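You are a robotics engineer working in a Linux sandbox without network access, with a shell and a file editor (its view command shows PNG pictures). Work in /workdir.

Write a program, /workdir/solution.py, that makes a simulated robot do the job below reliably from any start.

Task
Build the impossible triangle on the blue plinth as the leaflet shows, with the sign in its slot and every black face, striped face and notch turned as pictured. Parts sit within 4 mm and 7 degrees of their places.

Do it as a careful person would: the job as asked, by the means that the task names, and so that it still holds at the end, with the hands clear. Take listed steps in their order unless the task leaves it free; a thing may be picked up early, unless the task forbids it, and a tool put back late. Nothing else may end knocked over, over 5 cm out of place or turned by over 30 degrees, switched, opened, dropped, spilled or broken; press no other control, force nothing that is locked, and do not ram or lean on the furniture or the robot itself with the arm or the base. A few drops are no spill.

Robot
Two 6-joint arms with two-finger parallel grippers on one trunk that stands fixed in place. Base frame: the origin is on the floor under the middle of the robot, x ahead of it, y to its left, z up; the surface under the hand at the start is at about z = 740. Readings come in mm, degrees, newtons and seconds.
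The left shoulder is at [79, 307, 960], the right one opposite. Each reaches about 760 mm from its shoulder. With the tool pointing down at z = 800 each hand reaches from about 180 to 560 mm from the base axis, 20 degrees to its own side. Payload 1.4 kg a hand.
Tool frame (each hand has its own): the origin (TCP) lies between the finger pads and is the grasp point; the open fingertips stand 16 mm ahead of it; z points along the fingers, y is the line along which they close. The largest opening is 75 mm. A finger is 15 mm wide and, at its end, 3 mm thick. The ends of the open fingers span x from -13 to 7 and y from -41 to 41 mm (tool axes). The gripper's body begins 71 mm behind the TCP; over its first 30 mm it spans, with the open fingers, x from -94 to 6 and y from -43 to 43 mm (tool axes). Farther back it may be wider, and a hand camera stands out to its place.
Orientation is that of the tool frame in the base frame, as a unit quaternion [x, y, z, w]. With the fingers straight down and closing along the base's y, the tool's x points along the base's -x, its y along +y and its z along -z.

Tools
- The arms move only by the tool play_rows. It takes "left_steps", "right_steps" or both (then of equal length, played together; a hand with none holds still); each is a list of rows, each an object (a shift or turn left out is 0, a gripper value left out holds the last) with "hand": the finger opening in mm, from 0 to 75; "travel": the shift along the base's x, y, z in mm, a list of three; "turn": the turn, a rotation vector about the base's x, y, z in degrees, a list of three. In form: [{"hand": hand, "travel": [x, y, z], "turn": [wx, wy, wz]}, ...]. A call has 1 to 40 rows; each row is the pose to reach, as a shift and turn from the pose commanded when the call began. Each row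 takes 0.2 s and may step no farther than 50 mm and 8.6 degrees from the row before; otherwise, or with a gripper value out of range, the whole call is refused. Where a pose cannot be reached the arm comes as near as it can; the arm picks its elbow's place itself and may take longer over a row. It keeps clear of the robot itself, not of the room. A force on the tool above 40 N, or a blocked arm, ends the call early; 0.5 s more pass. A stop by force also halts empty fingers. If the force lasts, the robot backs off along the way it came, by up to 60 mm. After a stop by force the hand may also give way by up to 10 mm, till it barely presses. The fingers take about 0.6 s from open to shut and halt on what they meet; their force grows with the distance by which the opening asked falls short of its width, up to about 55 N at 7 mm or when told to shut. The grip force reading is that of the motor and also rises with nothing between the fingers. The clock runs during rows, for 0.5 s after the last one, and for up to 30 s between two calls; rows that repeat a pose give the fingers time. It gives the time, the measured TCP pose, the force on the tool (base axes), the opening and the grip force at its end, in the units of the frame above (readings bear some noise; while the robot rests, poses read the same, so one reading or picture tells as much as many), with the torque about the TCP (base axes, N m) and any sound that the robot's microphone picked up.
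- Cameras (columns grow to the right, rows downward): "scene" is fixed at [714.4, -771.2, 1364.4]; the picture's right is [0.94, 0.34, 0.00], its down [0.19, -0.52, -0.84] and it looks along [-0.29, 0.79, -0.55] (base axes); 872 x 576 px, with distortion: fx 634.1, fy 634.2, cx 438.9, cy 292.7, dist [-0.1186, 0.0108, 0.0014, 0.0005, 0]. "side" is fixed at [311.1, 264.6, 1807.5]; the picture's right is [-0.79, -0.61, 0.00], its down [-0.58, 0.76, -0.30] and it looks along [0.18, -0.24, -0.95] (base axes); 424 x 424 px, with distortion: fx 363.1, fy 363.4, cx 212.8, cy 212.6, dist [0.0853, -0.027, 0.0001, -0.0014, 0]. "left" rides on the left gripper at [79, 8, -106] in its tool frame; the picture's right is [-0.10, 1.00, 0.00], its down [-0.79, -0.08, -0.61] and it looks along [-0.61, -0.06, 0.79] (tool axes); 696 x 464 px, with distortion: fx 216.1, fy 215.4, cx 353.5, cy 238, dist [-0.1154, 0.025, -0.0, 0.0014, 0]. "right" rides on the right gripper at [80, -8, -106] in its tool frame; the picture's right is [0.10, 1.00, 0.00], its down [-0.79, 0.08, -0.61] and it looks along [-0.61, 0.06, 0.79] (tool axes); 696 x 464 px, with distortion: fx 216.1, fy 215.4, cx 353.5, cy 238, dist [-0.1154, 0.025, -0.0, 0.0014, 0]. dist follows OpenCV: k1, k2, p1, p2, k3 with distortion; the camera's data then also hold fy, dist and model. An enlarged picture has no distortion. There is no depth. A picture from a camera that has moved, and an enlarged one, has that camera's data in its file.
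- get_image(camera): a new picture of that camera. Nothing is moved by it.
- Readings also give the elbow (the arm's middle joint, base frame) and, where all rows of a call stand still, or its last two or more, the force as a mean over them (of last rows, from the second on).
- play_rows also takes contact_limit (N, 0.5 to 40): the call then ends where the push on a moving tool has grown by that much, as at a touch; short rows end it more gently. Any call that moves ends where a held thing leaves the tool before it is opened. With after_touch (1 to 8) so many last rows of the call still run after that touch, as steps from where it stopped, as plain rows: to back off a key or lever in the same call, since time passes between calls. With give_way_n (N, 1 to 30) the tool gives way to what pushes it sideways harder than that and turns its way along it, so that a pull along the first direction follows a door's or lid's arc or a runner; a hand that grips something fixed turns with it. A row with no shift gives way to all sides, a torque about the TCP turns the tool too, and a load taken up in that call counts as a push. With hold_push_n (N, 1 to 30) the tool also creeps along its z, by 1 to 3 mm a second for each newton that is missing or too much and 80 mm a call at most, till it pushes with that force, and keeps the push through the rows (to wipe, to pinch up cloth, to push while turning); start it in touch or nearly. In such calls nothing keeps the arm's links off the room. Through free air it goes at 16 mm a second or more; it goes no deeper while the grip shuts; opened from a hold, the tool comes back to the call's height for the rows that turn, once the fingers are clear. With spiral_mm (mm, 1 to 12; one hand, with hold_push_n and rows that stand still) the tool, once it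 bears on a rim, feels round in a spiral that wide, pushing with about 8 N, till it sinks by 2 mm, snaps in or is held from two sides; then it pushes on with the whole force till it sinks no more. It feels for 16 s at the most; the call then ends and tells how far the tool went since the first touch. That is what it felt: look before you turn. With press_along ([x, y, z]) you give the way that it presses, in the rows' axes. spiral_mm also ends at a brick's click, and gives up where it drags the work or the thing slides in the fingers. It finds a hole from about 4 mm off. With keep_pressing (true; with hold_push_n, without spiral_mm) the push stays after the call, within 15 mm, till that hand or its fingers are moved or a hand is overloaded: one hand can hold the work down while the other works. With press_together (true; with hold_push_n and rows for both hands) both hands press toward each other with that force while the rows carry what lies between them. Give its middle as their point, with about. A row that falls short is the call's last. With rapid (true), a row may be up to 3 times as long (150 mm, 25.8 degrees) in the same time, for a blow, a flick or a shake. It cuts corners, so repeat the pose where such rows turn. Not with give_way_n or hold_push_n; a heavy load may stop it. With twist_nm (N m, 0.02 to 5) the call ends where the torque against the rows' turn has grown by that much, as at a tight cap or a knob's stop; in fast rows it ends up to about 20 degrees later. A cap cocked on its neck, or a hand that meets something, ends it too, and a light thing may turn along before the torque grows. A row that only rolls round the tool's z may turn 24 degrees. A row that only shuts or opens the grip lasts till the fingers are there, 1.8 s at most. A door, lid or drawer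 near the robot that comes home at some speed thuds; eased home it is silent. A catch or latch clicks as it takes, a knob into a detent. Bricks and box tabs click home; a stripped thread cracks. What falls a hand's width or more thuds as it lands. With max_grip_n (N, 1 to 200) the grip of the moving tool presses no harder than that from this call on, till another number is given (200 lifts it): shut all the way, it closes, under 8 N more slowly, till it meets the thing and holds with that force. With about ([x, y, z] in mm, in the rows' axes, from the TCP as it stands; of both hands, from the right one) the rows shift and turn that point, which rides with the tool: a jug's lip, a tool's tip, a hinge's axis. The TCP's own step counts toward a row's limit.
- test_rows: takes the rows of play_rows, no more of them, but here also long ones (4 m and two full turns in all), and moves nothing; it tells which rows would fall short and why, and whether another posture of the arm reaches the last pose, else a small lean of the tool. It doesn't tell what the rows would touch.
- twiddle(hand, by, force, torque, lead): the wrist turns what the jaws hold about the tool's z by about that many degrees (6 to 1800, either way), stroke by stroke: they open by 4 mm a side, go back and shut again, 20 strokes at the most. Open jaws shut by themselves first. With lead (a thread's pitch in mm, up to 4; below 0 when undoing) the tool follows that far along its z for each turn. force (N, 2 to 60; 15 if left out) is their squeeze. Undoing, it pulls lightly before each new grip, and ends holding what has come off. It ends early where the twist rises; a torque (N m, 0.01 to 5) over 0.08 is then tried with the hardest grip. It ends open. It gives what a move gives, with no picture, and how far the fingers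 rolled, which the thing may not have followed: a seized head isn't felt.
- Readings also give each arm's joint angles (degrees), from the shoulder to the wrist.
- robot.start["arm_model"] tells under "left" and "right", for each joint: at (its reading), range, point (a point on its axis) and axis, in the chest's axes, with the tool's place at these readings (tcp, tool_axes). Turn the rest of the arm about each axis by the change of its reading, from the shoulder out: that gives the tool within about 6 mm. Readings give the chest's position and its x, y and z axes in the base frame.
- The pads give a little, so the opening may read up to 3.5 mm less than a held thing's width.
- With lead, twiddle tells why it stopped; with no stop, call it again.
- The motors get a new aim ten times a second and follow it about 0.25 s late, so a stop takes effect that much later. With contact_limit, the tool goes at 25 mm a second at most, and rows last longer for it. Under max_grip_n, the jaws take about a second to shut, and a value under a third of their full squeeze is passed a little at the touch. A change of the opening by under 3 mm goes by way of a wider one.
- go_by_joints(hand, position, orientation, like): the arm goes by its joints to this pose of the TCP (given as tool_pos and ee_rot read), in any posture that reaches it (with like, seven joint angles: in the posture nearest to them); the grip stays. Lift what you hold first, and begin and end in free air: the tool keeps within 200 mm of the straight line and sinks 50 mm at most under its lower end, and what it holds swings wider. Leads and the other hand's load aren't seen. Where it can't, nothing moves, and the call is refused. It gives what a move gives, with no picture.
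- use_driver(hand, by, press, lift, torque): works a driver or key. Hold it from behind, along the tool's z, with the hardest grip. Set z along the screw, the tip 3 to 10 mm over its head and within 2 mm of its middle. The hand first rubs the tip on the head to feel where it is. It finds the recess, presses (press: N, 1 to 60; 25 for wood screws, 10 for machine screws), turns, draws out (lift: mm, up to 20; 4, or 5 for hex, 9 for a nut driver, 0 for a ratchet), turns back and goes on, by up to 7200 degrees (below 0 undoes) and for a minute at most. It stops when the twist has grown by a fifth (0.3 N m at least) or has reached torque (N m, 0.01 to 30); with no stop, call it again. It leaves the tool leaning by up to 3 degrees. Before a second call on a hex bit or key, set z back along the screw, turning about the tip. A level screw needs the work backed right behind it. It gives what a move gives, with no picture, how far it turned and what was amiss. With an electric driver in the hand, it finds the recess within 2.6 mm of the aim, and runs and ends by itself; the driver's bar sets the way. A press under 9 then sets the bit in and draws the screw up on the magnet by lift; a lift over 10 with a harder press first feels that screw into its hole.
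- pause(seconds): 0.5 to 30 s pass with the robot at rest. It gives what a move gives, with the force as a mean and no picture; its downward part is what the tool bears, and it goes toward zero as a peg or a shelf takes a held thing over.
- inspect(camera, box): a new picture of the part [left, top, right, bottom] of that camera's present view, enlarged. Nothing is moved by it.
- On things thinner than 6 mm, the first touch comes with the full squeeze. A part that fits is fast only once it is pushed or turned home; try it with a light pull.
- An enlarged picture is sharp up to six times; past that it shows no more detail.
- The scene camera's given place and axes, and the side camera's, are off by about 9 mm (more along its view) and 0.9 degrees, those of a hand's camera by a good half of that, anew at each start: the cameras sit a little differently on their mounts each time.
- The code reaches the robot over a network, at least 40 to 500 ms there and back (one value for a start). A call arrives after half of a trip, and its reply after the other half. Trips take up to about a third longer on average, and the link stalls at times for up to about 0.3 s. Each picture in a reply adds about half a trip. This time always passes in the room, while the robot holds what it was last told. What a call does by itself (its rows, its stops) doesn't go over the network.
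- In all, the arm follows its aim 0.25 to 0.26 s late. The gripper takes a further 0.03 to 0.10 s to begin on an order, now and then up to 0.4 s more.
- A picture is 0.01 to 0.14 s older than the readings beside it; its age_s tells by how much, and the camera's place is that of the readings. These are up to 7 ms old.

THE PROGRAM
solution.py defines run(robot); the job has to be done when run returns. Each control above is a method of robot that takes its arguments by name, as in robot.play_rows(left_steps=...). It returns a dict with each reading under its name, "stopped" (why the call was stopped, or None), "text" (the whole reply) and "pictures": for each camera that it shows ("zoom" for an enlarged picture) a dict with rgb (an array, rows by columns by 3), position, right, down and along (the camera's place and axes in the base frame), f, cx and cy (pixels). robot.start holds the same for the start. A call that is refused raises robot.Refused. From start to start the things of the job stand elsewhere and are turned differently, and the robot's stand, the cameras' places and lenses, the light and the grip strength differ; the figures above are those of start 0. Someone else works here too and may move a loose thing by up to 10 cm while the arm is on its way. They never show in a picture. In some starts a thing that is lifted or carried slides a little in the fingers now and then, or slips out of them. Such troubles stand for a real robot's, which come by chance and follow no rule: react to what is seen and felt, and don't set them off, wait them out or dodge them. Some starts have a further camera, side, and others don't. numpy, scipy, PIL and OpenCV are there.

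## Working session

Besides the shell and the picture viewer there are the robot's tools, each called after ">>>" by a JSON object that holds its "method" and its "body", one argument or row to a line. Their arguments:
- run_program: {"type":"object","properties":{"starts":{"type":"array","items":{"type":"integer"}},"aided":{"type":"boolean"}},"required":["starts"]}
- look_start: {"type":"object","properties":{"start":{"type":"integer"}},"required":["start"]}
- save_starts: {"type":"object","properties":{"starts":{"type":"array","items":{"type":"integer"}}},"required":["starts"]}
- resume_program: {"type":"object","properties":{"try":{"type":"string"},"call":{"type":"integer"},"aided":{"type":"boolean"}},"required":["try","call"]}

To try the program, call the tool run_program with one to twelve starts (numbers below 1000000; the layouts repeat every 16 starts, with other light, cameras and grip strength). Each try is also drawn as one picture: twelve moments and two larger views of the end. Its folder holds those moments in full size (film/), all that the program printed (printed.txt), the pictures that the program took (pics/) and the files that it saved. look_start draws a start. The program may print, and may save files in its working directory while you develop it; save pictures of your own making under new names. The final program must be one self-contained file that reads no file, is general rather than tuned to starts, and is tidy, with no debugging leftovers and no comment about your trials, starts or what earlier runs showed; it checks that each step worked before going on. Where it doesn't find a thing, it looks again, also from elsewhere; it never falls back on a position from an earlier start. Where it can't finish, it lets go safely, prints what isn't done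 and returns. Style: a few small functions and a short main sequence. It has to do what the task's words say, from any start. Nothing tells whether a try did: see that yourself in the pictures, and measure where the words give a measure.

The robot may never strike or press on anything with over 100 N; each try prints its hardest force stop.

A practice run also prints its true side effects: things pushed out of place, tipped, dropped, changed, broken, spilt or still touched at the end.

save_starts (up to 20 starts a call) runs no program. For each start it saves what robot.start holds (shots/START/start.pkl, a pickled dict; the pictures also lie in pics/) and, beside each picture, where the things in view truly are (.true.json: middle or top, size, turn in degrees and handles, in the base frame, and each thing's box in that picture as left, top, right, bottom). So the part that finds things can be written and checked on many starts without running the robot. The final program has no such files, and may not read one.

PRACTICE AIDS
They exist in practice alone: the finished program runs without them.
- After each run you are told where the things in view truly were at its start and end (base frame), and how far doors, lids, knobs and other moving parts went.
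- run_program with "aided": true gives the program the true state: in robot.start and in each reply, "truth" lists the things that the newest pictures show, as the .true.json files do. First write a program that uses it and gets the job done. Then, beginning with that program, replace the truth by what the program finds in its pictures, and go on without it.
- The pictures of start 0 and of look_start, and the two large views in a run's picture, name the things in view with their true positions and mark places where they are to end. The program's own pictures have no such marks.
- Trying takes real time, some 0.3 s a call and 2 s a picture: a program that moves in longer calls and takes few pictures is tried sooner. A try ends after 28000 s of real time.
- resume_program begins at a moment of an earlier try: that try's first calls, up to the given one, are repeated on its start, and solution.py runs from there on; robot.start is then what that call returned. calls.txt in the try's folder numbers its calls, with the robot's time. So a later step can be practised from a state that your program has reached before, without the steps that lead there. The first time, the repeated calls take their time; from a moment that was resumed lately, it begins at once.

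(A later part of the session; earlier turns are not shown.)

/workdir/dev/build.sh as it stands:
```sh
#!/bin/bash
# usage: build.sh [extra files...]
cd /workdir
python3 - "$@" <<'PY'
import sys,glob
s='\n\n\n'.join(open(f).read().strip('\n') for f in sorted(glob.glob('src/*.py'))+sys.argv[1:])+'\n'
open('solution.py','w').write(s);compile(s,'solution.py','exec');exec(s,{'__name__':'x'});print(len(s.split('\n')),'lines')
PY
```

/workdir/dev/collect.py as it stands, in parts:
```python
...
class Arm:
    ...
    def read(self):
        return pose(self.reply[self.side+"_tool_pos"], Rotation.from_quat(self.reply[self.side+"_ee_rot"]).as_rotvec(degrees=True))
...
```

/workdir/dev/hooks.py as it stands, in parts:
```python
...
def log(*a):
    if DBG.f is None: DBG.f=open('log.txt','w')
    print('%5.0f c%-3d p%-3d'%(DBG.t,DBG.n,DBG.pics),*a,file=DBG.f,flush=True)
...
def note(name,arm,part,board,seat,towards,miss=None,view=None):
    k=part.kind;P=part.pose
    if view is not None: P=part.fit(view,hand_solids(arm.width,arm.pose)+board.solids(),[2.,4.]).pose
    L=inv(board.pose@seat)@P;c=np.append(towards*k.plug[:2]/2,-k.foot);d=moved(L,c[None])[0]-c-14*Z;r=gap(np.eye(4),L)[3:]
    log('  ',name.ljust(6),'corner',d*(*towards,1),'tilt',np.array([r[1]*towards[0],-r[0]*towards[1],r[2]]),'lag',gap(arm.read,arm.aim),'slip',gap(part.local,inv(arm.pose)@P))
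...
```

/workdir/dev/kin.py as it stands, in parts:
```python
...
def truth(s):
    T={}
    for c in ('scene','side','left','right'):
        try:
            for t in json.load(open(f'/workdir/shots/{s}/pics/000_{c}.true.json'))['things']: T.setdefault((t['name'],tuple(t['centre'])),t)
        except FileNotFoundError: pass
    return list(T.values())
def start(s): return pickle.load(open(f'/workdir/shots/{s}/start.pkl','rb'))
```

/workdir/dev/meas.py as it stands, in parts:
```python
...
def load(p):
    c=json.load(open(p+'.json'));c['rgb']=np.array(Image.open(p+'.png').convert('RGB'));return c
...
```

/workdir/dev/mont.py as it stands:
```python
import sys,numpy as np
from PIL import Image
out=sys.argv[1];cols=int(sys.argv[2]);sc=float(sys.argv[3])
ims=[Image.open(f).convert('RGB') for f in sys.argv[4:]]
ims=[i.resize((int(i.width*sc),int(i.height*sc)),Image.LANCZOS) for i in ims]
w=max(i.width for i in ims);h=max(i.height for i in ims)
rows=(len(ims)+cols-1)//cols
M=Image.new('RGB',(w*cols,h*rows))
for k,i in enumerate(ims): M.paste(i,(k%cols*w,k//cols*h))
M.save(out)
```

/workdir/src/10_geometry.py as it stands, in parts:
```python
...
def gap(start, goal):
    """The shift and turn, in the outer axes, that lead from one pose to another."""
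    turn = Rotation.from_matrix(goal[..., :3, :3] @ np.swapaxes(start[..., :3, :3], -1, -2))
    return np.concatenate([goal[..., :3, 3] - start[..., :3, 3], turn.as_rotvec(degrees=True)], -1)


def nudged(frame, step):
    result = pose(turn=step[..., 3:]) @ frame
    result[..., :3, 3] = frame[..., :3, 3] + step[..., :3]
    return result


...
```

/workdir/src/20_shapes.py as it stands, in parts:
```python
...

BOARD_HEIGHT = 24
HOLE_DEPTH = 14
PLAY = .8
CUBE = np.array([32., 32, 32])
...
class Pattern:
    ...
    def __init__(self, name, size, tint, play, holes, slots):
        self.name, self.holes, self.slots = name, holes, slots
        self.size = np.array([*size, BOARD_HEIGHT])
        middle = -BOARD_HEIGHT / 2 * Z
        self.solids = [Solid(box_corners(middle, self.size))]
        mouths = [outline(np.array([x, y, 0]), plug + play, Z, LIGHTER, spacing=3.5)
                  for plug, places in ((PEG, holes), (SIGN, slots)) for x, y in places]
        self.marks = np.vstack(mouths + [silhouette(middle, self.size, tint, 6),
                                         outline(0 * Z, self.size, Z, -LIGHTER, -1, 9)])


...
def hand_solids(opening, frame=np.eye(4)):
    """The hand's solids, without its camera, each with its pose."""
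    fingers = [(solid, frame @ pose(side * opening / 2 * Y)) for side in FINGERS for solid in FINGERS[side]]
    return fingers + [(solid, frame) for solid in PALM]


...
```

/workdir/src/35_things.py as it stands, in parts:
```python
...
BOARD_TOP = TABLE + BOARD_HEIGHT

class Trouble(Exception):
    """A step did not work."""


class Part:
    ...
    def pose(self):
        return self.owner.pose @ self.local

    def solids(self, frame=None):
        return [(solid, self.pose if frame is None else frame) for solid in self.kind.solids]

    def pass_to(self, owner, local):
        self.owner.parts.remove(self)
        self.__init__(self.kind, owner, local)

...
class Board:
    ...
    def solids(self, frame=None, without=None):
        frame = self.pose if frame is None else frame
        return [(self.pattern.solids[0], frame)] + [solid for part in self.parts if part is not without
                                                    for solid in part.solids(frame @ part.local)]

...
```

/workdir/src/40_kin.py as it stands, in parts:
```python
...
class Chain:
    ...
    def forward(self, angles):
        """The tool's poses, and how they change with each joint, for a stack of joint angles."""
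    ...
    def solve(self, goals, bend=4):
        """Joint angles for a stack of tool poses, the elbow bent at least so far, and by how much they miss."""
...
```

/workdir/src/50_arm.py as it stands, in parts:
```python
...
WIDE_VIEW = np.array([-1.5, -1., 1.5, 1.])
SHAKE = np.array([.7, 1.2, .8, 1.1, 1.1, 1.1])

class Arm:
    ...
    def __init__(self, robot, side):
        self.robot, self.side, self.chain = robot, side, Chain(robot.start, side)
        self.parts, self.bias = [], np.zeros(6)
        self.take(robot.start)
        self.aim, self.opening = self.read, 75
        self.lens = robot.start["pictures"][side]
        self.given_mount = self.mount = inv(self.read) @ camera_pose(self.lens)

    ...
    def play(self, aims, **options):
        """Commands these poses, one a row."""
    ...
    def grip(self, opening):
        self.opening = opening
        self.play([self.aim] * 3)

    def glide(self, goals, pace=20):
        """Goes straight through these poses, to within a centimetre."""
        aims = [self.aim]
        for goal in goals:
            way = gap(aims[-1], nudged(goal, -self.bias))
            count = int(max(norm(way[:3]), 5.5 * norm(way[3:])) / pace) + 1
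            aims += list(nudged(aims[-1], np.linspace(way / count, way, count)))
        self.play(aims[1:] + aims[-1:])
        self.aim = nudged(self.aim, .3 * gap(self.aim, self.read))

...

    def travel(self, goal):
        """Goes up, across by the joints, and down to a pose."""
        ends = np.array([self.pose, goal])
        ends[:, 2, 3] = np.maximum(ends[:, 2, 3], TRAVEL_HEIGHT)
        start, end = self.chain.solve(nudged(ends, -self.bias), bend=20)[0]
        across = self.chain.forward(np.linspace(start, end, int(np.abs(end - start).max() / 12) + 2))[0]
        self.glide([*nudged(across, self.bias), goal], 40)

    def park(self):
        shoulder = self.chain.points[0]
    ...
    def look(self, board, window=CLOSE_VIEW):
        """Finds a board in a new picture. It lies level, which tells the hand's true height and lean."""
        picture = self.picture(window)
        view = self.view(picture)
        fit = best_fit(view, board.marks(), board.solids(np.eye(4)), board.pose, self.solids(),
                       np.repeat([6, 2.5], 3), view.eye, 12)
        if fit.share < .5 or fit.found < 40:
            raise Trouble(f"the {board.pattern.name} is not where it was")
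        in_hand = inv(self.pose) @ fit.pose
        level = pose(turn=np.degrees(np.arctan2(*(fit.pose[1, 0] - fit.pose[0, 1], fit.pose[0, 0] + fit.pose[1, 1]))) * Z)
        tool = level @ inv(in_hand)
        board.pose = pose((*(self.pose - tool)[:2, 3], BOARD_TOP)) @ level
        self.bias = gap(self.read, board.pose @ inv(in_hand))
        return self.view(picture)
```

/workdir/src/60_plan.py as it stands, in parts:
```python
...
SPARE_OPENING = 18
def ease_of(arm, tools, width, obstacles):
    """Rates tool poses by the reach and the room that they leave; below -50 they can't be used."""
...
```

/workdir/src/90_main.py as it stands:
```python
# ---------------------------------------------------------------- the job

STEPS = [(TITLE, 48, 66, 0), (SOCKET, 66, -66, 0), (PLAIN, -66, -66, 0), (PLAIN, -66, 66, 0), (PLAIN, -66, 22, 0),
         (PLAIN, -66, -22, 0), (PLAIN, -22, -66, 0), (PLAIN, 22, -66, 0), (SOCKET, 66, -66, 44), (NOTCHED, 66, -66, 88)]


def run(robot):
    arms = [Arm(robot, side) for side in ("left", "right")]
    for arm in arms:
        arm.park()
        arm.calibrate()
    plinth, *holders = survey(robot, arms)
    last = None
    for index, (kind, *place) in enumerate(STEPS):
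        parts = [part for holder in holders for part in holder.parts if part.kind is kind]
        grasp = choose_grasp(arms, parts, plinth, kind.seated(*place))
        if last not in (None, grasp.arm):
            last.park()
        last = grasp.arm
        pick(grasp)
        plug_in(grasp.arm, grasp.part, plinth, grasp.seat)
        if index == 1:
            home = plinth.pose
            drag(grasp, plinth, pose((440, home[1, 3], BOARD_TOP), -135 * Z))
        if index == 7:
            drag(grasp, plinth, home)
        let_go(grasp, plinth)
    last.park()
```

>>> {"method": "run_program", "body": {
  "starts": [6],
  "aided": true
}}

```text
start 6: the program ran to its end; ended at 5 s after 84 calls; force stops 0; side effects: none; picture: runs/011_start6/film.png
truly, at the start (base frame, mm): plinth middle [522.0, -6.0, 752.0], turned -150.0 degrees; plain cube middle [402.0, 350.0, 779.0], turned -111.0 degrees; socket cube middle [503.0, -271.0, 779.0], turned 3.0 degrees; plain cube middle [427.0, 415.0, 779.0], turned -21.0 degrees; plain cube middle [434.0, -274.0, 779.0], turned -87.0 degrees; plain cube middle [467.0, 325.0, 779.0], turned -21.0 degrees; plain cube middle [437.0, -344.0, 779.0], turned -87.0 degrees; plain cube middle [530.0, 301.0, 779.0], turned -111.0 degrees; socket cube middle [492.0, 390.0, 779.0], turned -111.0 degrees; notched cube middle [507.0, -341.0, 779.0], turned -87.0 degrees; title sign middle [572.0, -303.0, 768.0], turned -87.0 degrees; sign holder middle [503.0, -306.0, 752.0], turned -87.0 degrees; cube holder middle [478.0, 358.0, 752.0], turned -111.0 degrees
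truly, at the end (base frame, mm): plinth middle [522.0, -6.0, 752.0], turned -150.0 degrees; plain cube middle [402.0, 350.0, 779.0], turned -111.0 degrees; socket cube middle [503.0, -271.0, 779.0], turned 3.0 degrees; plain cube middle [427.0, 415.0, 779.0], turned -21.0 degrees; plain cube middle [434.0, -274.0, 779.0], turned -87.0 degrees; plain cube middle [467.0, 325.0, 779.0], turned -21.0 degrees; plain cube middle [437.0, -344.0, 779.0], turned -87.0 degrees; plain cube middle [530.0, 301.0, 779.0], turned -111.0 degrees; socket cube middle [492.0, 390.0, 779.0], turned -111.0 degrees; notched cube middle [507.0, -341.0, 779.0], turned -87.0 degrees; title sign middle [572.0, -303.0, 768.0], turned -87.0 degrees; sign holder middle [503.0, -306.0, 752.0], turned -87.0 degrees; cube holder middle [478.0, 358.0, 752.0], turned -111.0 degrees
```

```bash
cd /workdir && python3 - <<'EOF'
import pickle,re
o=pickle.load(open('runs/011_start6/t.pkl','rb'))
print(o[0][3]);seen=set()
for s,j4,j5,r in o:
    k=re.sub(r'[-\d.]+','#',r['text'])[:90]
    if k not in seen: seen.add(k);print(s,j4,j5,r['text'][:600])
EOF
python3 dev/mont.py view/a.png 2 1 runs/010_start6/film/0[34]*.png
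```

```text
{'stopped': None, 'text': 'every row is in reach', 'every row is in reach': '', 'truth': [{'name': 'plinth', 'centre': [522.0, -6.0, 752.0], 'size': [184.0, 184.0, 24.0], 'yaw': -150.0, 'tilt': 0, 'foot_top_z': [740.0, 764.0]}, {'name': 'plain cube', 'centre': [402.0, 350.0, 779.0], 'size': [32.0, 32.0, 58.0], 'yaw': -111.0, 'tilt': 0, 'foot_top_z': [750.0, 808.0]}, {'name': 'socket cube', 'centre': [503.0, -271.0, 779.0], 'size': [32.0, 32.0, 58.0], 'yaw': 3.0, 'tilt': 0, 'foot_top_z': [750.0, 808.0]}, {'name': 'plain cube', 'centre': [427.0, 415.0, 779.0], 'size': [32.0, 32.0, 58.0], 'yaw': -21.0, 'tilt': 0, 'foot_top_z': [750.0, 808.0]}, {'name': 'plain cube', 'centre': [434.0, -274.0, 779.0], 'size': [32.0, 32.0, 58.0], 'yaw': -87.0, 'tilt': 0, 'foot_top_z': [750.0, 808.0]}, {'name': 'plain cube', 'centre': [467.0, 325.0, 779.0], 'size': [32.0, 32.0, 58.0], 'yaw': -21.0, 'tilt': 0, 'foot_top_z': [750.0, 808.0]}, {'name': 'plain cube', 'centre': [437.0, -344.0, 779.0], 'size': [32.0, 32.0, 58.0], 'yaw': -87.0, 'tilt': 0, 'foot_top_z': [750.0, 808.0]}, {'name': 'plain cube', 'centre': [530.0, 301.0, 779.0], 'size': [32.0, 32.0, 58.0], 'yaw': -111.0, 'tilt': 0, 'foot_top_z': [750.0, 808.0]}, {'name': 'socket cube', 'centre': [492.0, 390.0, 779.0], 'size': [32.0, 32.0, 58.0], 'yaw': -111.0, 'tilt': 0, 'foot_top_z': [750.0, 808.0]}, {'name': 'notched cube', 'centre': [507.0, -341.0, 779.0], 'size': [32.0, 32.0, 58.0], 'yaw': -87.0, 'tilt': 0, 'foot_top_z': [750.0, 808.0]}, {'name': 'title sign', 'centre': [572.0, -303.0, 768.0], 'size': [50.0, 6.0, 36.0], 'yaw': -87.0, 'tilt': 0, 'foot_top_z': [750.0, 786.0]}, {'name': 'sign holder', 'centre': [503.0, -306.0, 752.0], 'size': [124.0, 190.0, 24.0], 'yaw': -87.0, 'tilt': 0, 'foot_top_z': [740.0, 764.0]}, {'name':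 'cube holder', 'centre': [478.0, 358.0, 752.0], 'size': [124.0, 190.0, 24.0], 'yaw': -111.0, 'tilt': 0, 'foot_top_z': [740.0, 764.0]}], 'pictures': {}}
right -30 40 every row is in reach
right 60 140 right hand would fall short: row 1 (row 1: joint 4 at its end (1 is at the shoulder); short by 212.0 mm and 78.0 degrees; another posture of the arm reaches the last pose)
right 80 140 right hand would fall short: row 1, 2, 3, 4, 5 (row 1: joint 4 at its end (1 is at the shoulder); short by 201.0 mm and 91.0 degrees; another posture of the arm reaches the last pose)
left 80 140 left hand would fall short: row 1 (row 1: joint 4 at its end (1 is at the shoulder); short by 151.0 mm and 74.0 degrees; another posture of the arm reaches the last pose)
```

View /workdir/view/a.png

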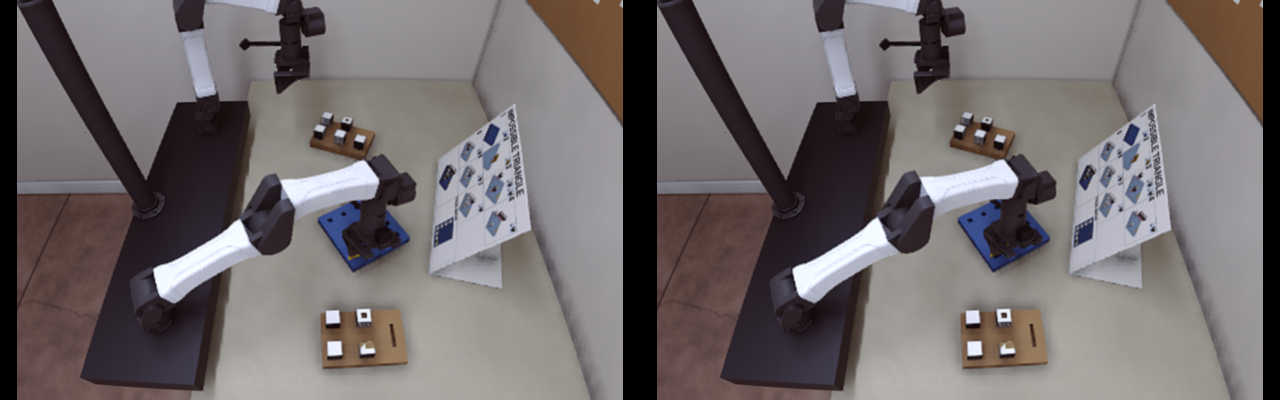

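```bash
cd /workdir && python3 - <<'EOF'
s=open('src/50_arm.py').read()
a=s.index('    def glide(');b=s.index('    def travel(')
s=s[:a]+'''    def path(self, goals, pace, rows=1):
        """The commands that lead straight through these poses, or as near them as the arm reaches."""
        aims = [self.aim]
        for aim in self.chain.forward(self.chain.solve(nudged(np.array(goals), self.lag - self.bias), bend=8)[0])[0]:
            way = gap(aims[-1], aim)
            count = max(rows, int(max(norm(way[:3]), 5.5 * norm(way[3:])) / pace) + 1)
            aims += list(nudged(aims[-1], np.linspace(way / count, way, count)))
        return aims[1:]

    def glide(self, goals, pace=20):
        aims = self.path(goals, pace)
        self.play(aims + aims[-1:])
        self.lag += .3 * (gap(self.read, self.aim) - self.lag)

    def push(self, goals, rows=4, fade=2, shake=.6):
        """Aims at these poses while shaking the joints a little, so that their friction lets go."""
        aims = self.path(goals, 12, rows)
        aims = np.array(aims + aims[-1:] * fade)
        wiggles = SHAKE * list(itertools.product((-1, 1), repeat=6)) @ self.chain.forward(self.angles[None])[1][0].T
        wiggle = wiggles[norm(wiggles * [1, 1, 1, 2, 2, 2], axis=1).argmin()]
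        left = np.arange(len(aims))[::-1]
        self.play(nudged(aims, np.outer(np.clip((left - 1) / fade, 0, 1) * (-1) ** left * shake, wiggle)))

    def ease(self, goals, rows=3):
        """Goes through free air to within a millimetre or two, and notes how far it trails its command."""
        self.push(goals, rows, fade=7, shake=1.)
        self.lag += .7 * (gap(self.read, self.aim) - self.lag)

'''+s[b:]
s=s.replace("self.parts, self.bias = [], np.zeros(6)","self.parts, self.bias, self.lag, self.travelled = [], np.zeros(6), np.zeros(6), True")
s=s.replace("        self.glide([*nudged(across, self.bias), goal], 40)\n","        self.glide([*nudged(across, self.bias), goal], 40)\n        self.travelled = True\n")
a=s.index('        in_hand = inv(self.pose)')
s=s[:a]+'''        over_board = inv(fit.pose) @ self.pose
        bias = gap(self.read, board.pose @ over_board)
        bias[PLANAR] = np.clip(bias[PLANAR], -MOST_BIAS, MOST_BIAS) if self.travelled else self.bias[PLANAR]
        board.pose = levelled(nudged(self.read, bias), over_board)
        self.bias, self.travelled = gap(self.read, board.pose @ over_board), False
        return self.view(picture)
'''
s=s.replace("SHAKE = np","MOST_BIAS = np.array([25, 25, 9])\nSHAKE = np")
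open('src/50_arm.py','w').write(s)

s=open('src/35_things.py').read()
s=s.replace('''

class Trouble''','''PLANAR = [0, 1, 5]


def levelled(frame, over_board):
    """The pose of a board that lies flat on the table, from that of something with a known pose over it."""
    turn = frame @ inv(over_board)
    level = pose(turn=np.degrees(np.arctan2(turn[1, 0] - turn[0, 1], turn[0, 0] + turn[1, 1])) * Z)
    return pose((*(frame - level @ over_board)[:2, 3], BOARD_TOP)) @ level


class Trouble''',1)
open('src/35_things.py','w').write(s)

s=open('src/20_shapes.py').read()
s=s.replace('''        self.size = np.array([*size, BOARD_HEIGHT])
        middle = -BOARD_HEIGHT / 2 * Z
''','''        self.size = np.array([*size, BOARD_SIDE])
        middle = -BOARD_SIDE / 2 * Z
''').replace("BOARD_HEIGHT = 24\n","BOARD_HEIGHT = 24\nBOARD_SIDE = 22\n")
open('src/20_shapes.py','w').write(s)
EOF
cat > src/70_skills.py <<'EOF'
# ---------------------------------------------------------------- picking and plugging

def raised(frame, height):
    return pose(height * Z) @ frame


def within(step, shift, turn):
    return norm(step[:3]) < shift and norm(step[3:]) < turn


def measure_standing(arm, part, view):
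    """Where on its board a part stands."""
    fit = part.fit(view, arm.solids() + part.owner.solids(without=part), [1., 1.5])
    if fit.share < .45:
        raise Trouble(f"a {part.kind.name} is not where it was")
    return inv(part.owner.pose) @ fit.pose


def measure_held(arm, part, view, board=None):
    """Follows a part that may have slid in the fingers."""
    others = hand_solids(arm.width, arm.pose) + (board.solids() if board else [])
    firm, loose = part.fit(view, others, [.15, .2]), part.fit(view, others, [2., 4.])
    fit = loose if loose.found > 1.04 * firm.found + 1 else firm
    if fit.share < .45:
        raise Trouble(f"the {part.kind.name} is not in the hand as it should be")
    part.local = inv(arm.pose) @ fit.pose


def take_hold(grasp):
    """Brings the hand round a part, by sight, and shuts it."""
    arm, part, board = grasp.arm, grasp.part, grasp.part.owner
    arm.opening = grasp.width + SPARE_OPENING
    arm.travel(raised(part.pose @ grasp.hold, 70))
    measure_standing(arm, part, arm.look(board))
    arm.ease([raised(part.pose @ grasp.hold, height) for height in (42, 0)], rows=4)
    for _ in range(4):
        arm.look(board)
        log('  at part', gap(arm.pose, part.pose @ grasp.hold))
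        if within(gap(arm.pose, part.pose @ grasp.hold), 2.5, 2):
            break
        arm.ease([part.pose @ grasp.hold], rows=2)
    arm.grip(0)
    if abs(arm.width - grasp.width) > 3:
        raise Trouble(f"the fingers missed the {part.kind.name}")
    view = arm.look(board)
    part.pass_to(arm, inv(arm.pose) @ part.fit(view, arm.solids() + board.solids(without=part), [.3, .5]).pose)
    log('  held', arm.width, gap(inv(grasp.hold), part.local))


def pick(grasp):
    arm, part = grasp.arm, grasp.part
    take_hold(grasp)
    arm.push([raised(arm.pose, height) for height in (25, 65)])


def plug_in(grasp, board):
    """Dips a corner of the plug into its hole, slides it to the hole's corner, rights it and presses."""
    arm, part, seat, kind = grasp.arm, grasp.part, grasp.seat, grasp.part.kind
    mouth = seat @ pose((HOLE_DEPTH - kind.foot) * Z)
    lean = 7 + 2 * round(mouth[2, 3] / 44)
    short = -np.sqrt(kind.plug[:2])

    def tool(towards, offset, height, lean):
        corner = np.append(towards * kind.plug[:2] / 2, 0)
        tipped = pose(corner + (*(towards * offset), height), np.cross(Z, (*(towards * lean), 0)))
        return board.pose @ mouth @ tipped @ pose(kind.foot * Z - corner) @ inv(part.local)

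    corners = np.array(list(itertools.product((-1, 1), repeat=2)))
    towards = corners[ease_of(arm, np.array([tool(c, 0, 0, lean) for c in corners]), grasp.width - SPARE_OPENING,
                              board.solids()).argmax()]
    arm.travel(tool(towards, short, 55, lean))
    measure_held(arm, part, arm.look(board))
    arm.ease([tool(towards, short, height, lean) for height in (40, 8)], rows=4)
    for attempt in range(5):
        for _ in range(4):
            measure_held(arm, part, arm.look(board))
            miss = gap(arm.pose, tool(towards, short, 7, lean))
            note('hover', arm, part, board, seat, towards, miss)
            if within(miss * [1, 1, .4, 1, 1, 1], 2.5, 2):
                break
            arm.ease([tool(towards, short, 7, lean)], rows=2)
        for name, stages, shake in (('land', [(short, -7, lean)], .25), ('slide', [(6, -9, lean)], .6),
                                    ('right', [(5, -12, -2)], .6), ('press', [(2, -18, -4), (0, -22, 2), (0, -23, 0)], .8)):
            arm.push([tool(towards, *stage) for stage in stages], shake=shake)
            view = arm.look(board)
            note(name, arm, part, board, seat, towards, view=view)
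        measure_held(arm, part, view, board)
        if gap(board.pose @ seat, part.pose)[2] < 2.5:
            arm.push([tool(towards, 0, -17, 0)], rows=2, fade=4)
            return
        arm.ease([tool(towards, 0, 8, 0), tool(towards, short, 8, lean)], rows=4)
    raise Trouble(f"the {kind.name} does not go in")


def let_go(grasp, board):
    arm, part = grasp.arm, grasp.part
    arm.grip(grasp.width + SPARE_OPENING)
    part.pass_to(board, grasp.seat)
    arm.glide([raised(arm.pose, 55)], 12)
    miss = gap(grasp.seat, measure_standing(arm, part, arm.look(board)))
    log('placed', miss)


def drag(grasp, board, goal):
    """Slides a board by a part that stands in it and is held."""
    arm = grasp.arm
    hold, lead = inv(board.pose) @ arm.pose, np.zeros(6)
    for _ in range(5):
        arm.push([raised(nudged(goal @ hold, lead), -4)], rows=8, shake=.5)
        board.pose = levelled(arm.pose, hold)
        arm.look(board)
        log('drag', gap(board.pose, goal), gap(arm.read, arm.aim), gap(hold, inv(board.pose) @ arm.pose))
        if within(gap(board.pose, goal), 12, 8):
            break
        lead += gap(board.pose @ hold, goal @ hold)
    arm.push([raised(board.pose @ hold, -6)], fade=6, shake=.8)
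    arm.look(board)
    log('dragged', gap(board.pose, goal), gap(arm.read, arm.aim), gap(hold, inv(board.pose) @ arm.pose))
EOF
dev/build.sh dev/hooks.py
```

```text
816 lines
```

>>> {"method": "run_program", "body": {
  "starts": [0,2,6,7,9,12],
  "aided": true
}}

```text
start 0: the program ran to its end; ended at 34 s after 18 calls; force stops 0; side effects: it sign is still touched; picture: runs/012_start0/film.png
truly, at the start (base frame, mm): plinth middle [509.0, 24.0, 752.0], turned -131.0 degrees; plain cube middle [341.0, 303.0, 779.0], turned -113.0 degrees; socket cube middle [535.0, -272.0, 779.0], turned 18.0 degrees; plain cube middle [368.0, 367.0, 779.0], turned -23.0 degrees; plain cube middle [468.0, -294.0, 779.0], turned -72.0 degrees; plain cube middle [405.0, 275.0, 779.0], turned -23.0 degrees; plain cube middle [490.0, -360.0, 779.0], turned -72.0 degrees; plain cube middle [466.0, 249.0, 779.0], turned -113.0 degrees; socket cube middle [433.0, 339.0, 779.0], turned -113.0 degrees; notched cube middle [556.0, -339.0, 779.0], turned -72.0 degrees; title sign middle [610.0, -286.0, 768.0], turned -72.0 degrees; cube holder middle [417.0, 308.0, 752.0], turned -113.0 degrees; sign holder middle [544.0, -306.0, 752.0], turned -72.0 degrees
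truly, at the end (base frame, mm): plinth middle [509.0, 24.0, 752.0], turned -131.0 degrees; plain cube middle [341.0, 303.0, 779.0], turned -113.0 degrees; socket cube middle [535.0, -272.0, 779.0], turned 18.0 degrees; plain cube middle [368.0, 367.0, 779.0], turned -23.0 degrees; plain cube middle [468.0, -294.0, 779.0], turned -72.0 degrees; plain cube middle [405.0, 275.0, 779.0], turned -23.0 degrees; plain cube middle [489.0, -360.0, 779.0], turned -72.0 degrees; plain cube middle [466.0, 249.0, 779.0], turned -113.0 degrees; socket cube middle [433.0, 339.0, 779.0], turned -113.0 degrees; notched cube middle [556.0, -339.0, 779.0], turned -72.0 degrees; title sign middle [608.0, -284.0, 825.0], turned -73.0 degrees; sign holder middle [543.0, -306.0, 752.0], turned -72.0 degrees; cube holder middle [417.0, 308.0, 752.0], turned -113.0 degrees
EXC TypeError('plug_in() takes 2 positional arguments but 4 were given') 33.3

start 2: the program ran to its end; ended at 19 s after 13 calls; force stops 0; side effects: it sign is still touched; picture: runs/012_start2/film.png
truly, at the start (base frame, mm): plinth middle [551.0, -6.0, 752.0], turned -135.0 degrees; plain cube middle [385.0, 185.0, 779.0], turned -55.0 degrees; socket cube middle [546.0, -268.0, 779.0], turned -26.0 degrees; plain cube middle [345.0, 242.0, 779.0], turned 35.0 degrees; plain cube middle [483.0, -237.0, 779.0], turned -116.0 degrees; plain cube middle [442.0, 225.0, 779.0], turned 35.0 degrees; plain cube middle [453.0, -300.0, 779.0], turned -116.0 degrees; plain cube middle [497.0, 264.0, 779.0], turned -55.0 degrees; socket cube middle [402.0, 282.0, 779.0], turned -55.0 degrees; notched cube middle [516.0, -331.0, 779.0], turned -116.0 degrees; title sign middle [591.0, -328.0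, 768.0], turned -116.0 degrees; cube holder middle [421.0, 253.0, 752.0], turned -55.0 degrees; sign holder middle [529.0, -298.0, 752.0], turned -116.0 degrees
truly, at the end (base frame, mm): plinth middle [551.0, -6.0, 752.0], turned -135.0 degrees; plain cube middle [385.0, 185.0, 779.0], turned -55.0 degrees; socket cube middle [546.0, -268.0, 779.0], turned -26.0 degrees; plain cube middle [345.0, 242.0, 779.0], turned 35.0 degrees; plain cube middle [483.0, -237.0, 779.0], turned -116.0 degrees; plain cube middle [442.0, 225.0, 779.0], turned 35.0 degrees; plain cube middle [453.0, -300.0, 779.0], turned -116.0 degrees; plain cube middle [497.0, 264.0, 779.0], turned -55.0 degrees; socket cube middle [402.0, 282.0, 779.0], turned -55.0 degrees; notched cube middle [515.0, -330.0, 779.0], turned -116.0 degrees; title sign middle [591.0, -328.0, 828.0], turned -116.0 degrees; sign holder middle [529.0, -298.0, 752.0], turned -116.0 degrees; cube holder middle [421.0, 253.0, 752.0], turned -55.0 degrees; leaflet middle [824.0, -13.0, 873.0], turned -97.0 degrees
EXC TypeError('plug_in() takes 2 positional arguments but 4 were given') 18.9

start 6: the program ran to its end; ended at 20 s after 15 calls; force stops 0; side effects: it sign is still touched; picture: runs/012_start6/film.png
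truly, at the start (base frame, mm): plinth middle [522.0, -6.0, 752.0], turned -150.0 degrees; plain cube middle [402.0, 350.0, 779.0], turned -111.0 degrees; socket cube middle [503.0, -271.0, 779.0], turned 3.0 degrees; plain cube middle [427.0, 415.0, 779.0], turned -21.0 degrees; plain cube middle [434.0, -274.0, 779.0], turned -87.0 degrees; plain cube middle [467.0, 325.0, 779.0], turned -21.0 degrees; plain cube middle [437.0, -344.0, 779.0], turned -87.0 degrees; plain cube middle [530.0, 301.0, 779.0], turned -111.0 degrees; socket cube middle [492.0, 390.0, 779.0], turned -111.0 degrees; notched cube middle [507.0, -341.0, 779.0], turned -87.0 degrees; title sign middle [572.0, -303.0, 768.0], turned -87.0 degrees; sign holder middle [503.0, -306.0, 752.0], turned -87.0 degrees; cube holder middle [478.0, 358.0, 752.0], turned -111.0 degrees
truly, at the end (base frame, mm): plinth middle [522.0, -6.0, 752.0], turned -150.0 degrees; plain cube middle [402.0, 350.0, 779.0], turned -111.0 degrees; socket cube middle [503.0, -271.0, 779.0], turned 3.0 degrees; plain cube middle [427.0, 415.0, 779.0], turned -21.0 degrees; plain cube middle [433.0, -274.0, 779.0], turned -87.0 degrees; plain cube middle [467.0, 325.0, 779.0], turned -21.0 degrees; plain cube middle [436.0, -344.0, 779.0], turned -87.0 degrees; plain cube middle [530.0, 301.0, 779.0], turned -111.0 degrees; socket cube middle [492.0, 390.0, 779.0], turned -111.0 degrees; notched cube middle [506.0, -341.0, 779.0], turned -87.0 degrees; title sign middle [571.0, -301.0, 828.0], turned -87.0 degrees; sign holder middle [503.0, -306.0, 752.0], turned -87.0 degrees; cube holder middle [478.0, 358.0, 752.0], turned -111.0 degrees; leaflet middle [830.0, 43.0, 873.0], turned -104.0 degrees
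EXC TypeError('plug_in() takes 2 positional arguments but 4 were given') 20.3

start 7: the program ran to its end; ended at 30 s after 18 calls; force stops 0; side effects: it sign is still touched; picture: runs/012_start7/film.png
truly, at the start (base frame, mm): plinth middle [548.0, 52.0, 752.0], turned -153.0 degrees; plain cube middle [418.0, 292.0, 779.0], turned -118.0 degrees; socket cube middle [389.0, -189.0, 779.0], turned 12.0 degrees; plain cube middle [451.0, 354.0, 779.0], turned -28.0 degrees; plain cube middle [321.0, -204.0, 779.0], turned -78.0 degrees; plain cube middle [480.0, 259.0, 779.0], turned -28.0 degrees; plain cube middle [336.0, -273.0, 779.0], turned -78.0 degrees; plain cube middle [539.0, 228.0, 779.0], turned -118.0 degrees; socket cube middle [512.0, 321.0, 779.0], turned -118.0 degrees; notched cube middle [404.0, -258.0, 779.0], turned -78.0 degrees; title sign middle [462.0, -209.0, 768.0], turned -78.0 degrees; sign holder middle [394.0, -224.0, 752.0], turned -78.0 degrees; cube holder middle [494.0, 291.0, 752.0], turned -118.0 degrees
truly, at the end (base frame, mm): plinth middle [548.0, 52.0, 752.0], turned -153.0 degrees; plain cube middle [418.0, 292.0, 779.0], turned -118.0 degrees; socket cube middle [389.0, -189.0, 779.0], turned 12.0 degrees; plain cube middle [451.0, 354.0, 779.0], turned -28.0 degrees; plain cube middle [321.0, -204.0, 779.0], turned -78.0 degrees; plain cube middle [480.0, 259.0, 779.0], turned -28.0 degrees; plain cube middle [336.0, -273.0, 779.0], turned -78.0 degrees; plain cube middle [539.0, 228.0, 779.0], turned -118.0 degrees; socket cube middle [512.0, 321.0, 779.0], turned -118.0 degrees; notched cube middle [404.0, -258.0, 779.0], turned -78.0 degrees; title sign middle [459.0, -209.0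, 825.0], turned -78.0 degrees; sign holder middle [394.0, -224.0, 752.0], turned -78.0 degrees; cube holder middle [494.0, 291.0, 752.0], turned -118.0 degrees
EXC TypeError('plug_in() takes 2 positional arguments but 4 were given') 29.6

start 9: the program ran to its end; ended at 22 s after 13 calls; force stops 0; side effects: it sign is still touched; picture: runs/012_start9/film.png
truly, at the start (base frame, mm): plinth middle [533.0, 17.0, 752.0], turned -131.0 degrees; plain cube middle [499.0, 304.0, 779.0], turned -53.0 degrees; socket cube middle [477.0, -248.0, 779.0], turned 32.0 degrees; plain cube middle [457.0, 360.0, 779.0], turned 37.0 degrees; plain cube middle [417.0, -285.0, 779.0], turned -58.0 degrees; plain cube middle [555.0, 346.0, 779.0], turned 37.0 degrees; plain cube middle [454.0, -344.0, 779.0], turned -58.0 degrees; plain cube middle [608.0, 386.0, 779.0], turned -53.0 degrees; socket cube middle [513.0, 402.0, 779.0], turned -53.0 degrees; notched cube middle [513.0, -307.0, 779.0], turned -58.0 degrees; title sign middle [552.0, -242.0, 768.0], turned -58.0 degrees; sign holder middle [493.0, -279.0, 752.0], turned -58.0 degrees; cube holder middle [532.0, 373.0, 752.0], turned -53.0 degrees
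truly, at the end (base frame, mm): plinth middle [533.0, 17.0, 752.0], turned -131.0 degrees; plain cube middle [499.0, 304.0, 779.0], turned -53.0 degrees; socket cube middle [477.0, -248.0, 779.0], turned 32.0 degrees; plain cube middle [457.0, 360.0, 779.0], turned 37.0 degrees; plain cube middle [417.0, -285.0, 779.0], turned -58.0 degrees; plain cube middle [555.0, 346.0, 779.0], turned 37.0 degrees; plain cube middle [454.0, -344.0, 779.0], turned -58.0 degrees; plain cube middle [608.0, 386.0, 779.0], turned -53.0 degrees; socket cube middle [513.0, 402.0, 779.0], turned -53.0 degrees; notched cube middle [513.0, -307.0, 779.0], turned -58.0 degrees; title sign middle [548.0, -242.0, 822.0], turned -59.0 degrees; sign holder middle [493.0, -279.0, 752.0], turned -58.0 degrees; cube holder middle [532.0, 373.0, 752.0], turned -53.0 degrees; leaflet middle [829.0, 93.0, 873.0], turned -91.0 degrees
EXC TypeError('plug_in() takes 2 positional arguments but 4 were given') 21.9

start 12: the program ran to its end; ended at 24 s after 13 calls; force stops 0; side effects: it sign is still touched; picture: runs/012_start12/film.png
truly, at the start (base frame, mm): plinth middle [520.0, 9.0, 752.0], turned -125.0 degrees; plain cube middle [528.0, 287.0, 779.0], turned -60.0 degrees; socket cube middle [431.0, -292.0, 779.0], turned 20.0 degrees; plain cube middle [493.0, 347.0, 779.0], turned 30.0 degrees; plain cube middle [365.0, -316.0, 779.0], turned -70.0 degrees; plain cube middle [589.0, 322.0, 779.0], turned 30.0 degrees; plain cube middle [388.0, -382.0, 779.0], turned -70.0 degrees; plain cube middle [647.0, 356.0, 779.0], turned -60.0 degrees; socket cube middle [554.0, 382.0, 779.0], turned -60.0 degrees; notched cube middle [454.0, -358.0, 779.0],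 turned -70.0 degrees; title sign middle [505.0, -303.0, 768.0], turned -70.0 degrees; sign holder middle [440.0, -326.0, 752.0], turned -70.0 degrees; cube holder middle [569.0, 351.0, 752.0], turned -60.0 degrees
truly, at the end (base frame, mm): plinth middle [520.0, 9.0, 752.0], turned -125.0 degrees; plain cube middle [528.0, 287.0, 779.0], turned -60.0 degrees; socket cube middle [430.0, -293.0, 779.0], turned 20.0 degrees; plain cube middle [493.0, 347.0, 779.0], turned 30.0 degrees; plain cube middle [364.0, -316.0, 779.0], turned -70.0 degrees; plain cube middle [589.0, 322.0, 779.0], turned 30.0 degrees; plain cube middle [387.0, -382.0, 779.0], turned -70.0 degrees; plain cube middle [647.0, 356.0, 779.0], turned -60.0 degrees; socket cube middle [554.0, 382.0, 779.0], turned -60.0 degrees; notched cube middle [453.0, -359.0, 779.0], turned -70.0 degrees; title sign middle [500.0, -303.0, 824.0], turned -71.0 degrees; sign holder middle [440.0, -326.0, 752.0], turned -70.0 degrees; cube holder middle [569.0, 351.0, 752.0], turned -60.0 degrees; leaflet middle [855.0, -74.0, 873.0], turned -103.0 degrees
EXC TypeError('plug_in() takes 2 positional arguments but 4 were given') 23.8
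```

```bash
cd /workdir && sed -i 's/plug_in(grasp.arm, grasp.part, plinth, grasp.seat)/plug_in(grasp, plinth)/' src/90_main.py && cat > dev/mock.py <<'EOF'
"""Kinematic stand-in for the robot: catches Python errors and checks planning."""
import sys,os,shutil;sys.path.insert(0,'/workdir/dev')
from kin import truth,start
src=open('/workdir/solution.py').read()
for s in map(int,sys.argv[1:]):
    d=f'/tmp/mock{s}';shutil.rmtree(d,ignore_errors=True);os.makedirs(d);os.chdir(d)
    G={'__name__':'x'};exec(compile(src,'solution.py','exec'),G);np=G['np'];pose=G['pose'];R=G['Rotation'];inv=G['inv']
    G['_best_fit']=lambda view,marks,own,frame,*a,**k:G['Fit'](frame,100,100)
    G['survey']=G['true_survey'];G['MOCK']=True
    class Robot:
        class Refused(Exception): pass
        def __init__(r):
            r.start=start(s);r.start['truth']=truth(s);r.now=dict(r.start,pictures={});r.t=0
            r.T={a:pose(r.start[a+'_tool_pos'],R.from_quat(r.start[a+'_ee_rot']).as_rotvec(degrees=True)) for a in('left','right')}
            r.M={a:inv(r.T[a])@G['camera_pose'](r.start['pictures'][a]) for a in r.T};r.w={a:75 for a in r.T};r.C={a:G['Chain'](r.start,a) for a in r.T}
        def play_rows(r,**k):
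            for a in r.T:
                rows=k.get(a+'_steps')
                if not rows: continue
                assert len(rows)<=40
                P=G['nudged'](r.T[a],np.array([[0]*6]+[x['travel']+x['turn'] for x in rows]));g=G['gap'](P[:-1],P[1:])
                assert np.linalg.norm(g[:,:3],axis=1).max()<50 and np.linalg.norm(g[:,3:],axis=1).max()<8.6,g
                r.T[a]=P[-1];h=rows[-1]['hand'];assert 0<=h<=75
                if h>0: r.w[a]=h
                r.t+=.2*len(rows)+.8
                r.now.update({a+'_tool_pos':P[-1][:3,3],a+'_ee_rot':R.from_matrix(P[-1][:3,:3]).as_quat(),a+'_gripper_width':h or r.w[a]-G['SPARE_OPENING'],a+'_joint angles':np.insert(r.C[a].solve(P[-1:])[0][0],2,0),'time':r.t,'stopped':None,'text':''})
            return dict(r.now)
        def inspect(r,camera,box):
            p=dict(r.start['pictures'][camera]);r.t+=.6
            if camera in r.T: C=r.T[camera]@r.M[camera];p.update(position=C[:3,3],right=C[:3,0],down=C[:3,1],along=C[:3,2])
            return {'pictures':{'zoom':p}}
    G['run'](Robot())
EOF
dev/build.sh dev/hooks.py && python3 dev/mock.py 0 && grep GRASP /tmp/mock0/log.txt
```

```text
816 lines
ran to end, robot time 452.8000000000008 real 8 cpu 9
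    4 c4   p2   GRASP sign right merit -13.1 lean 25 w 50.0 from [ 609.6 -284.7  768.0] to [ 48.0  66.0   4.0] cpu 0.3
   47 c27  p12  GRASP socket cube left merit -6.6 lean 10 w 32.0 from [ 432.5  339.4  792.0] to [ 66.0 -66.0  28.0] cpu 0.4
   99 c55  p24  GRASP plain cube left merit -6.6 lean 10 w 32.0 from [ 368.1  366.8  792.0] to [-66.0 -66.0  28.0] cpu 0.7
  141 c78  p34  GRASP plain cube left merit -8.1 lean 25 w 32.0 from [ 405.2  275.0  792.0] to [-66.0  66.0  28.0] cpu 0.5
  183 c101 p44  GRASP plain cube left merit -7.2 lean 15 w 32.0 from [ 340.7  302.4  792.0] to [-66.0  22.0  28.0] cpu 0.2
  225 c124 p54  GRASP plain cube left merit -7.1 lean 10 w 32.0 from [ 466.8  248.8  792.0] to [-66.0 -22.0  28.0] cpu 0.3
  265 c147 p64  GRASP plain cube right merit -8.1 lean 20 w 32.0 from [ 490.1 -360.3  792.0] to [-22.0 -66.0  28.0] cpu 0.4
  312 c171 p74  GRASP plain cube right merit -7.1 lean 10 w 32.0 from [ 468.5 -293.7  792.0] to [ 22.0 -66.0  28.0] cpu 0.3
  363 c198 p86  GRASP socket cube right merit -6.7 lean 15 w 32.0 from [ 535.1 -272.1  792.0] to [ 66.0 -66.0  72.0] cpu 0.4
  404 c221 p96  GRASP notched cube right merit -15.5 lean 10 w 32.0 from [ 556.7 -338.7  792.0] to [ 66.0 -66.0 116.0] cpu 0.1
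```

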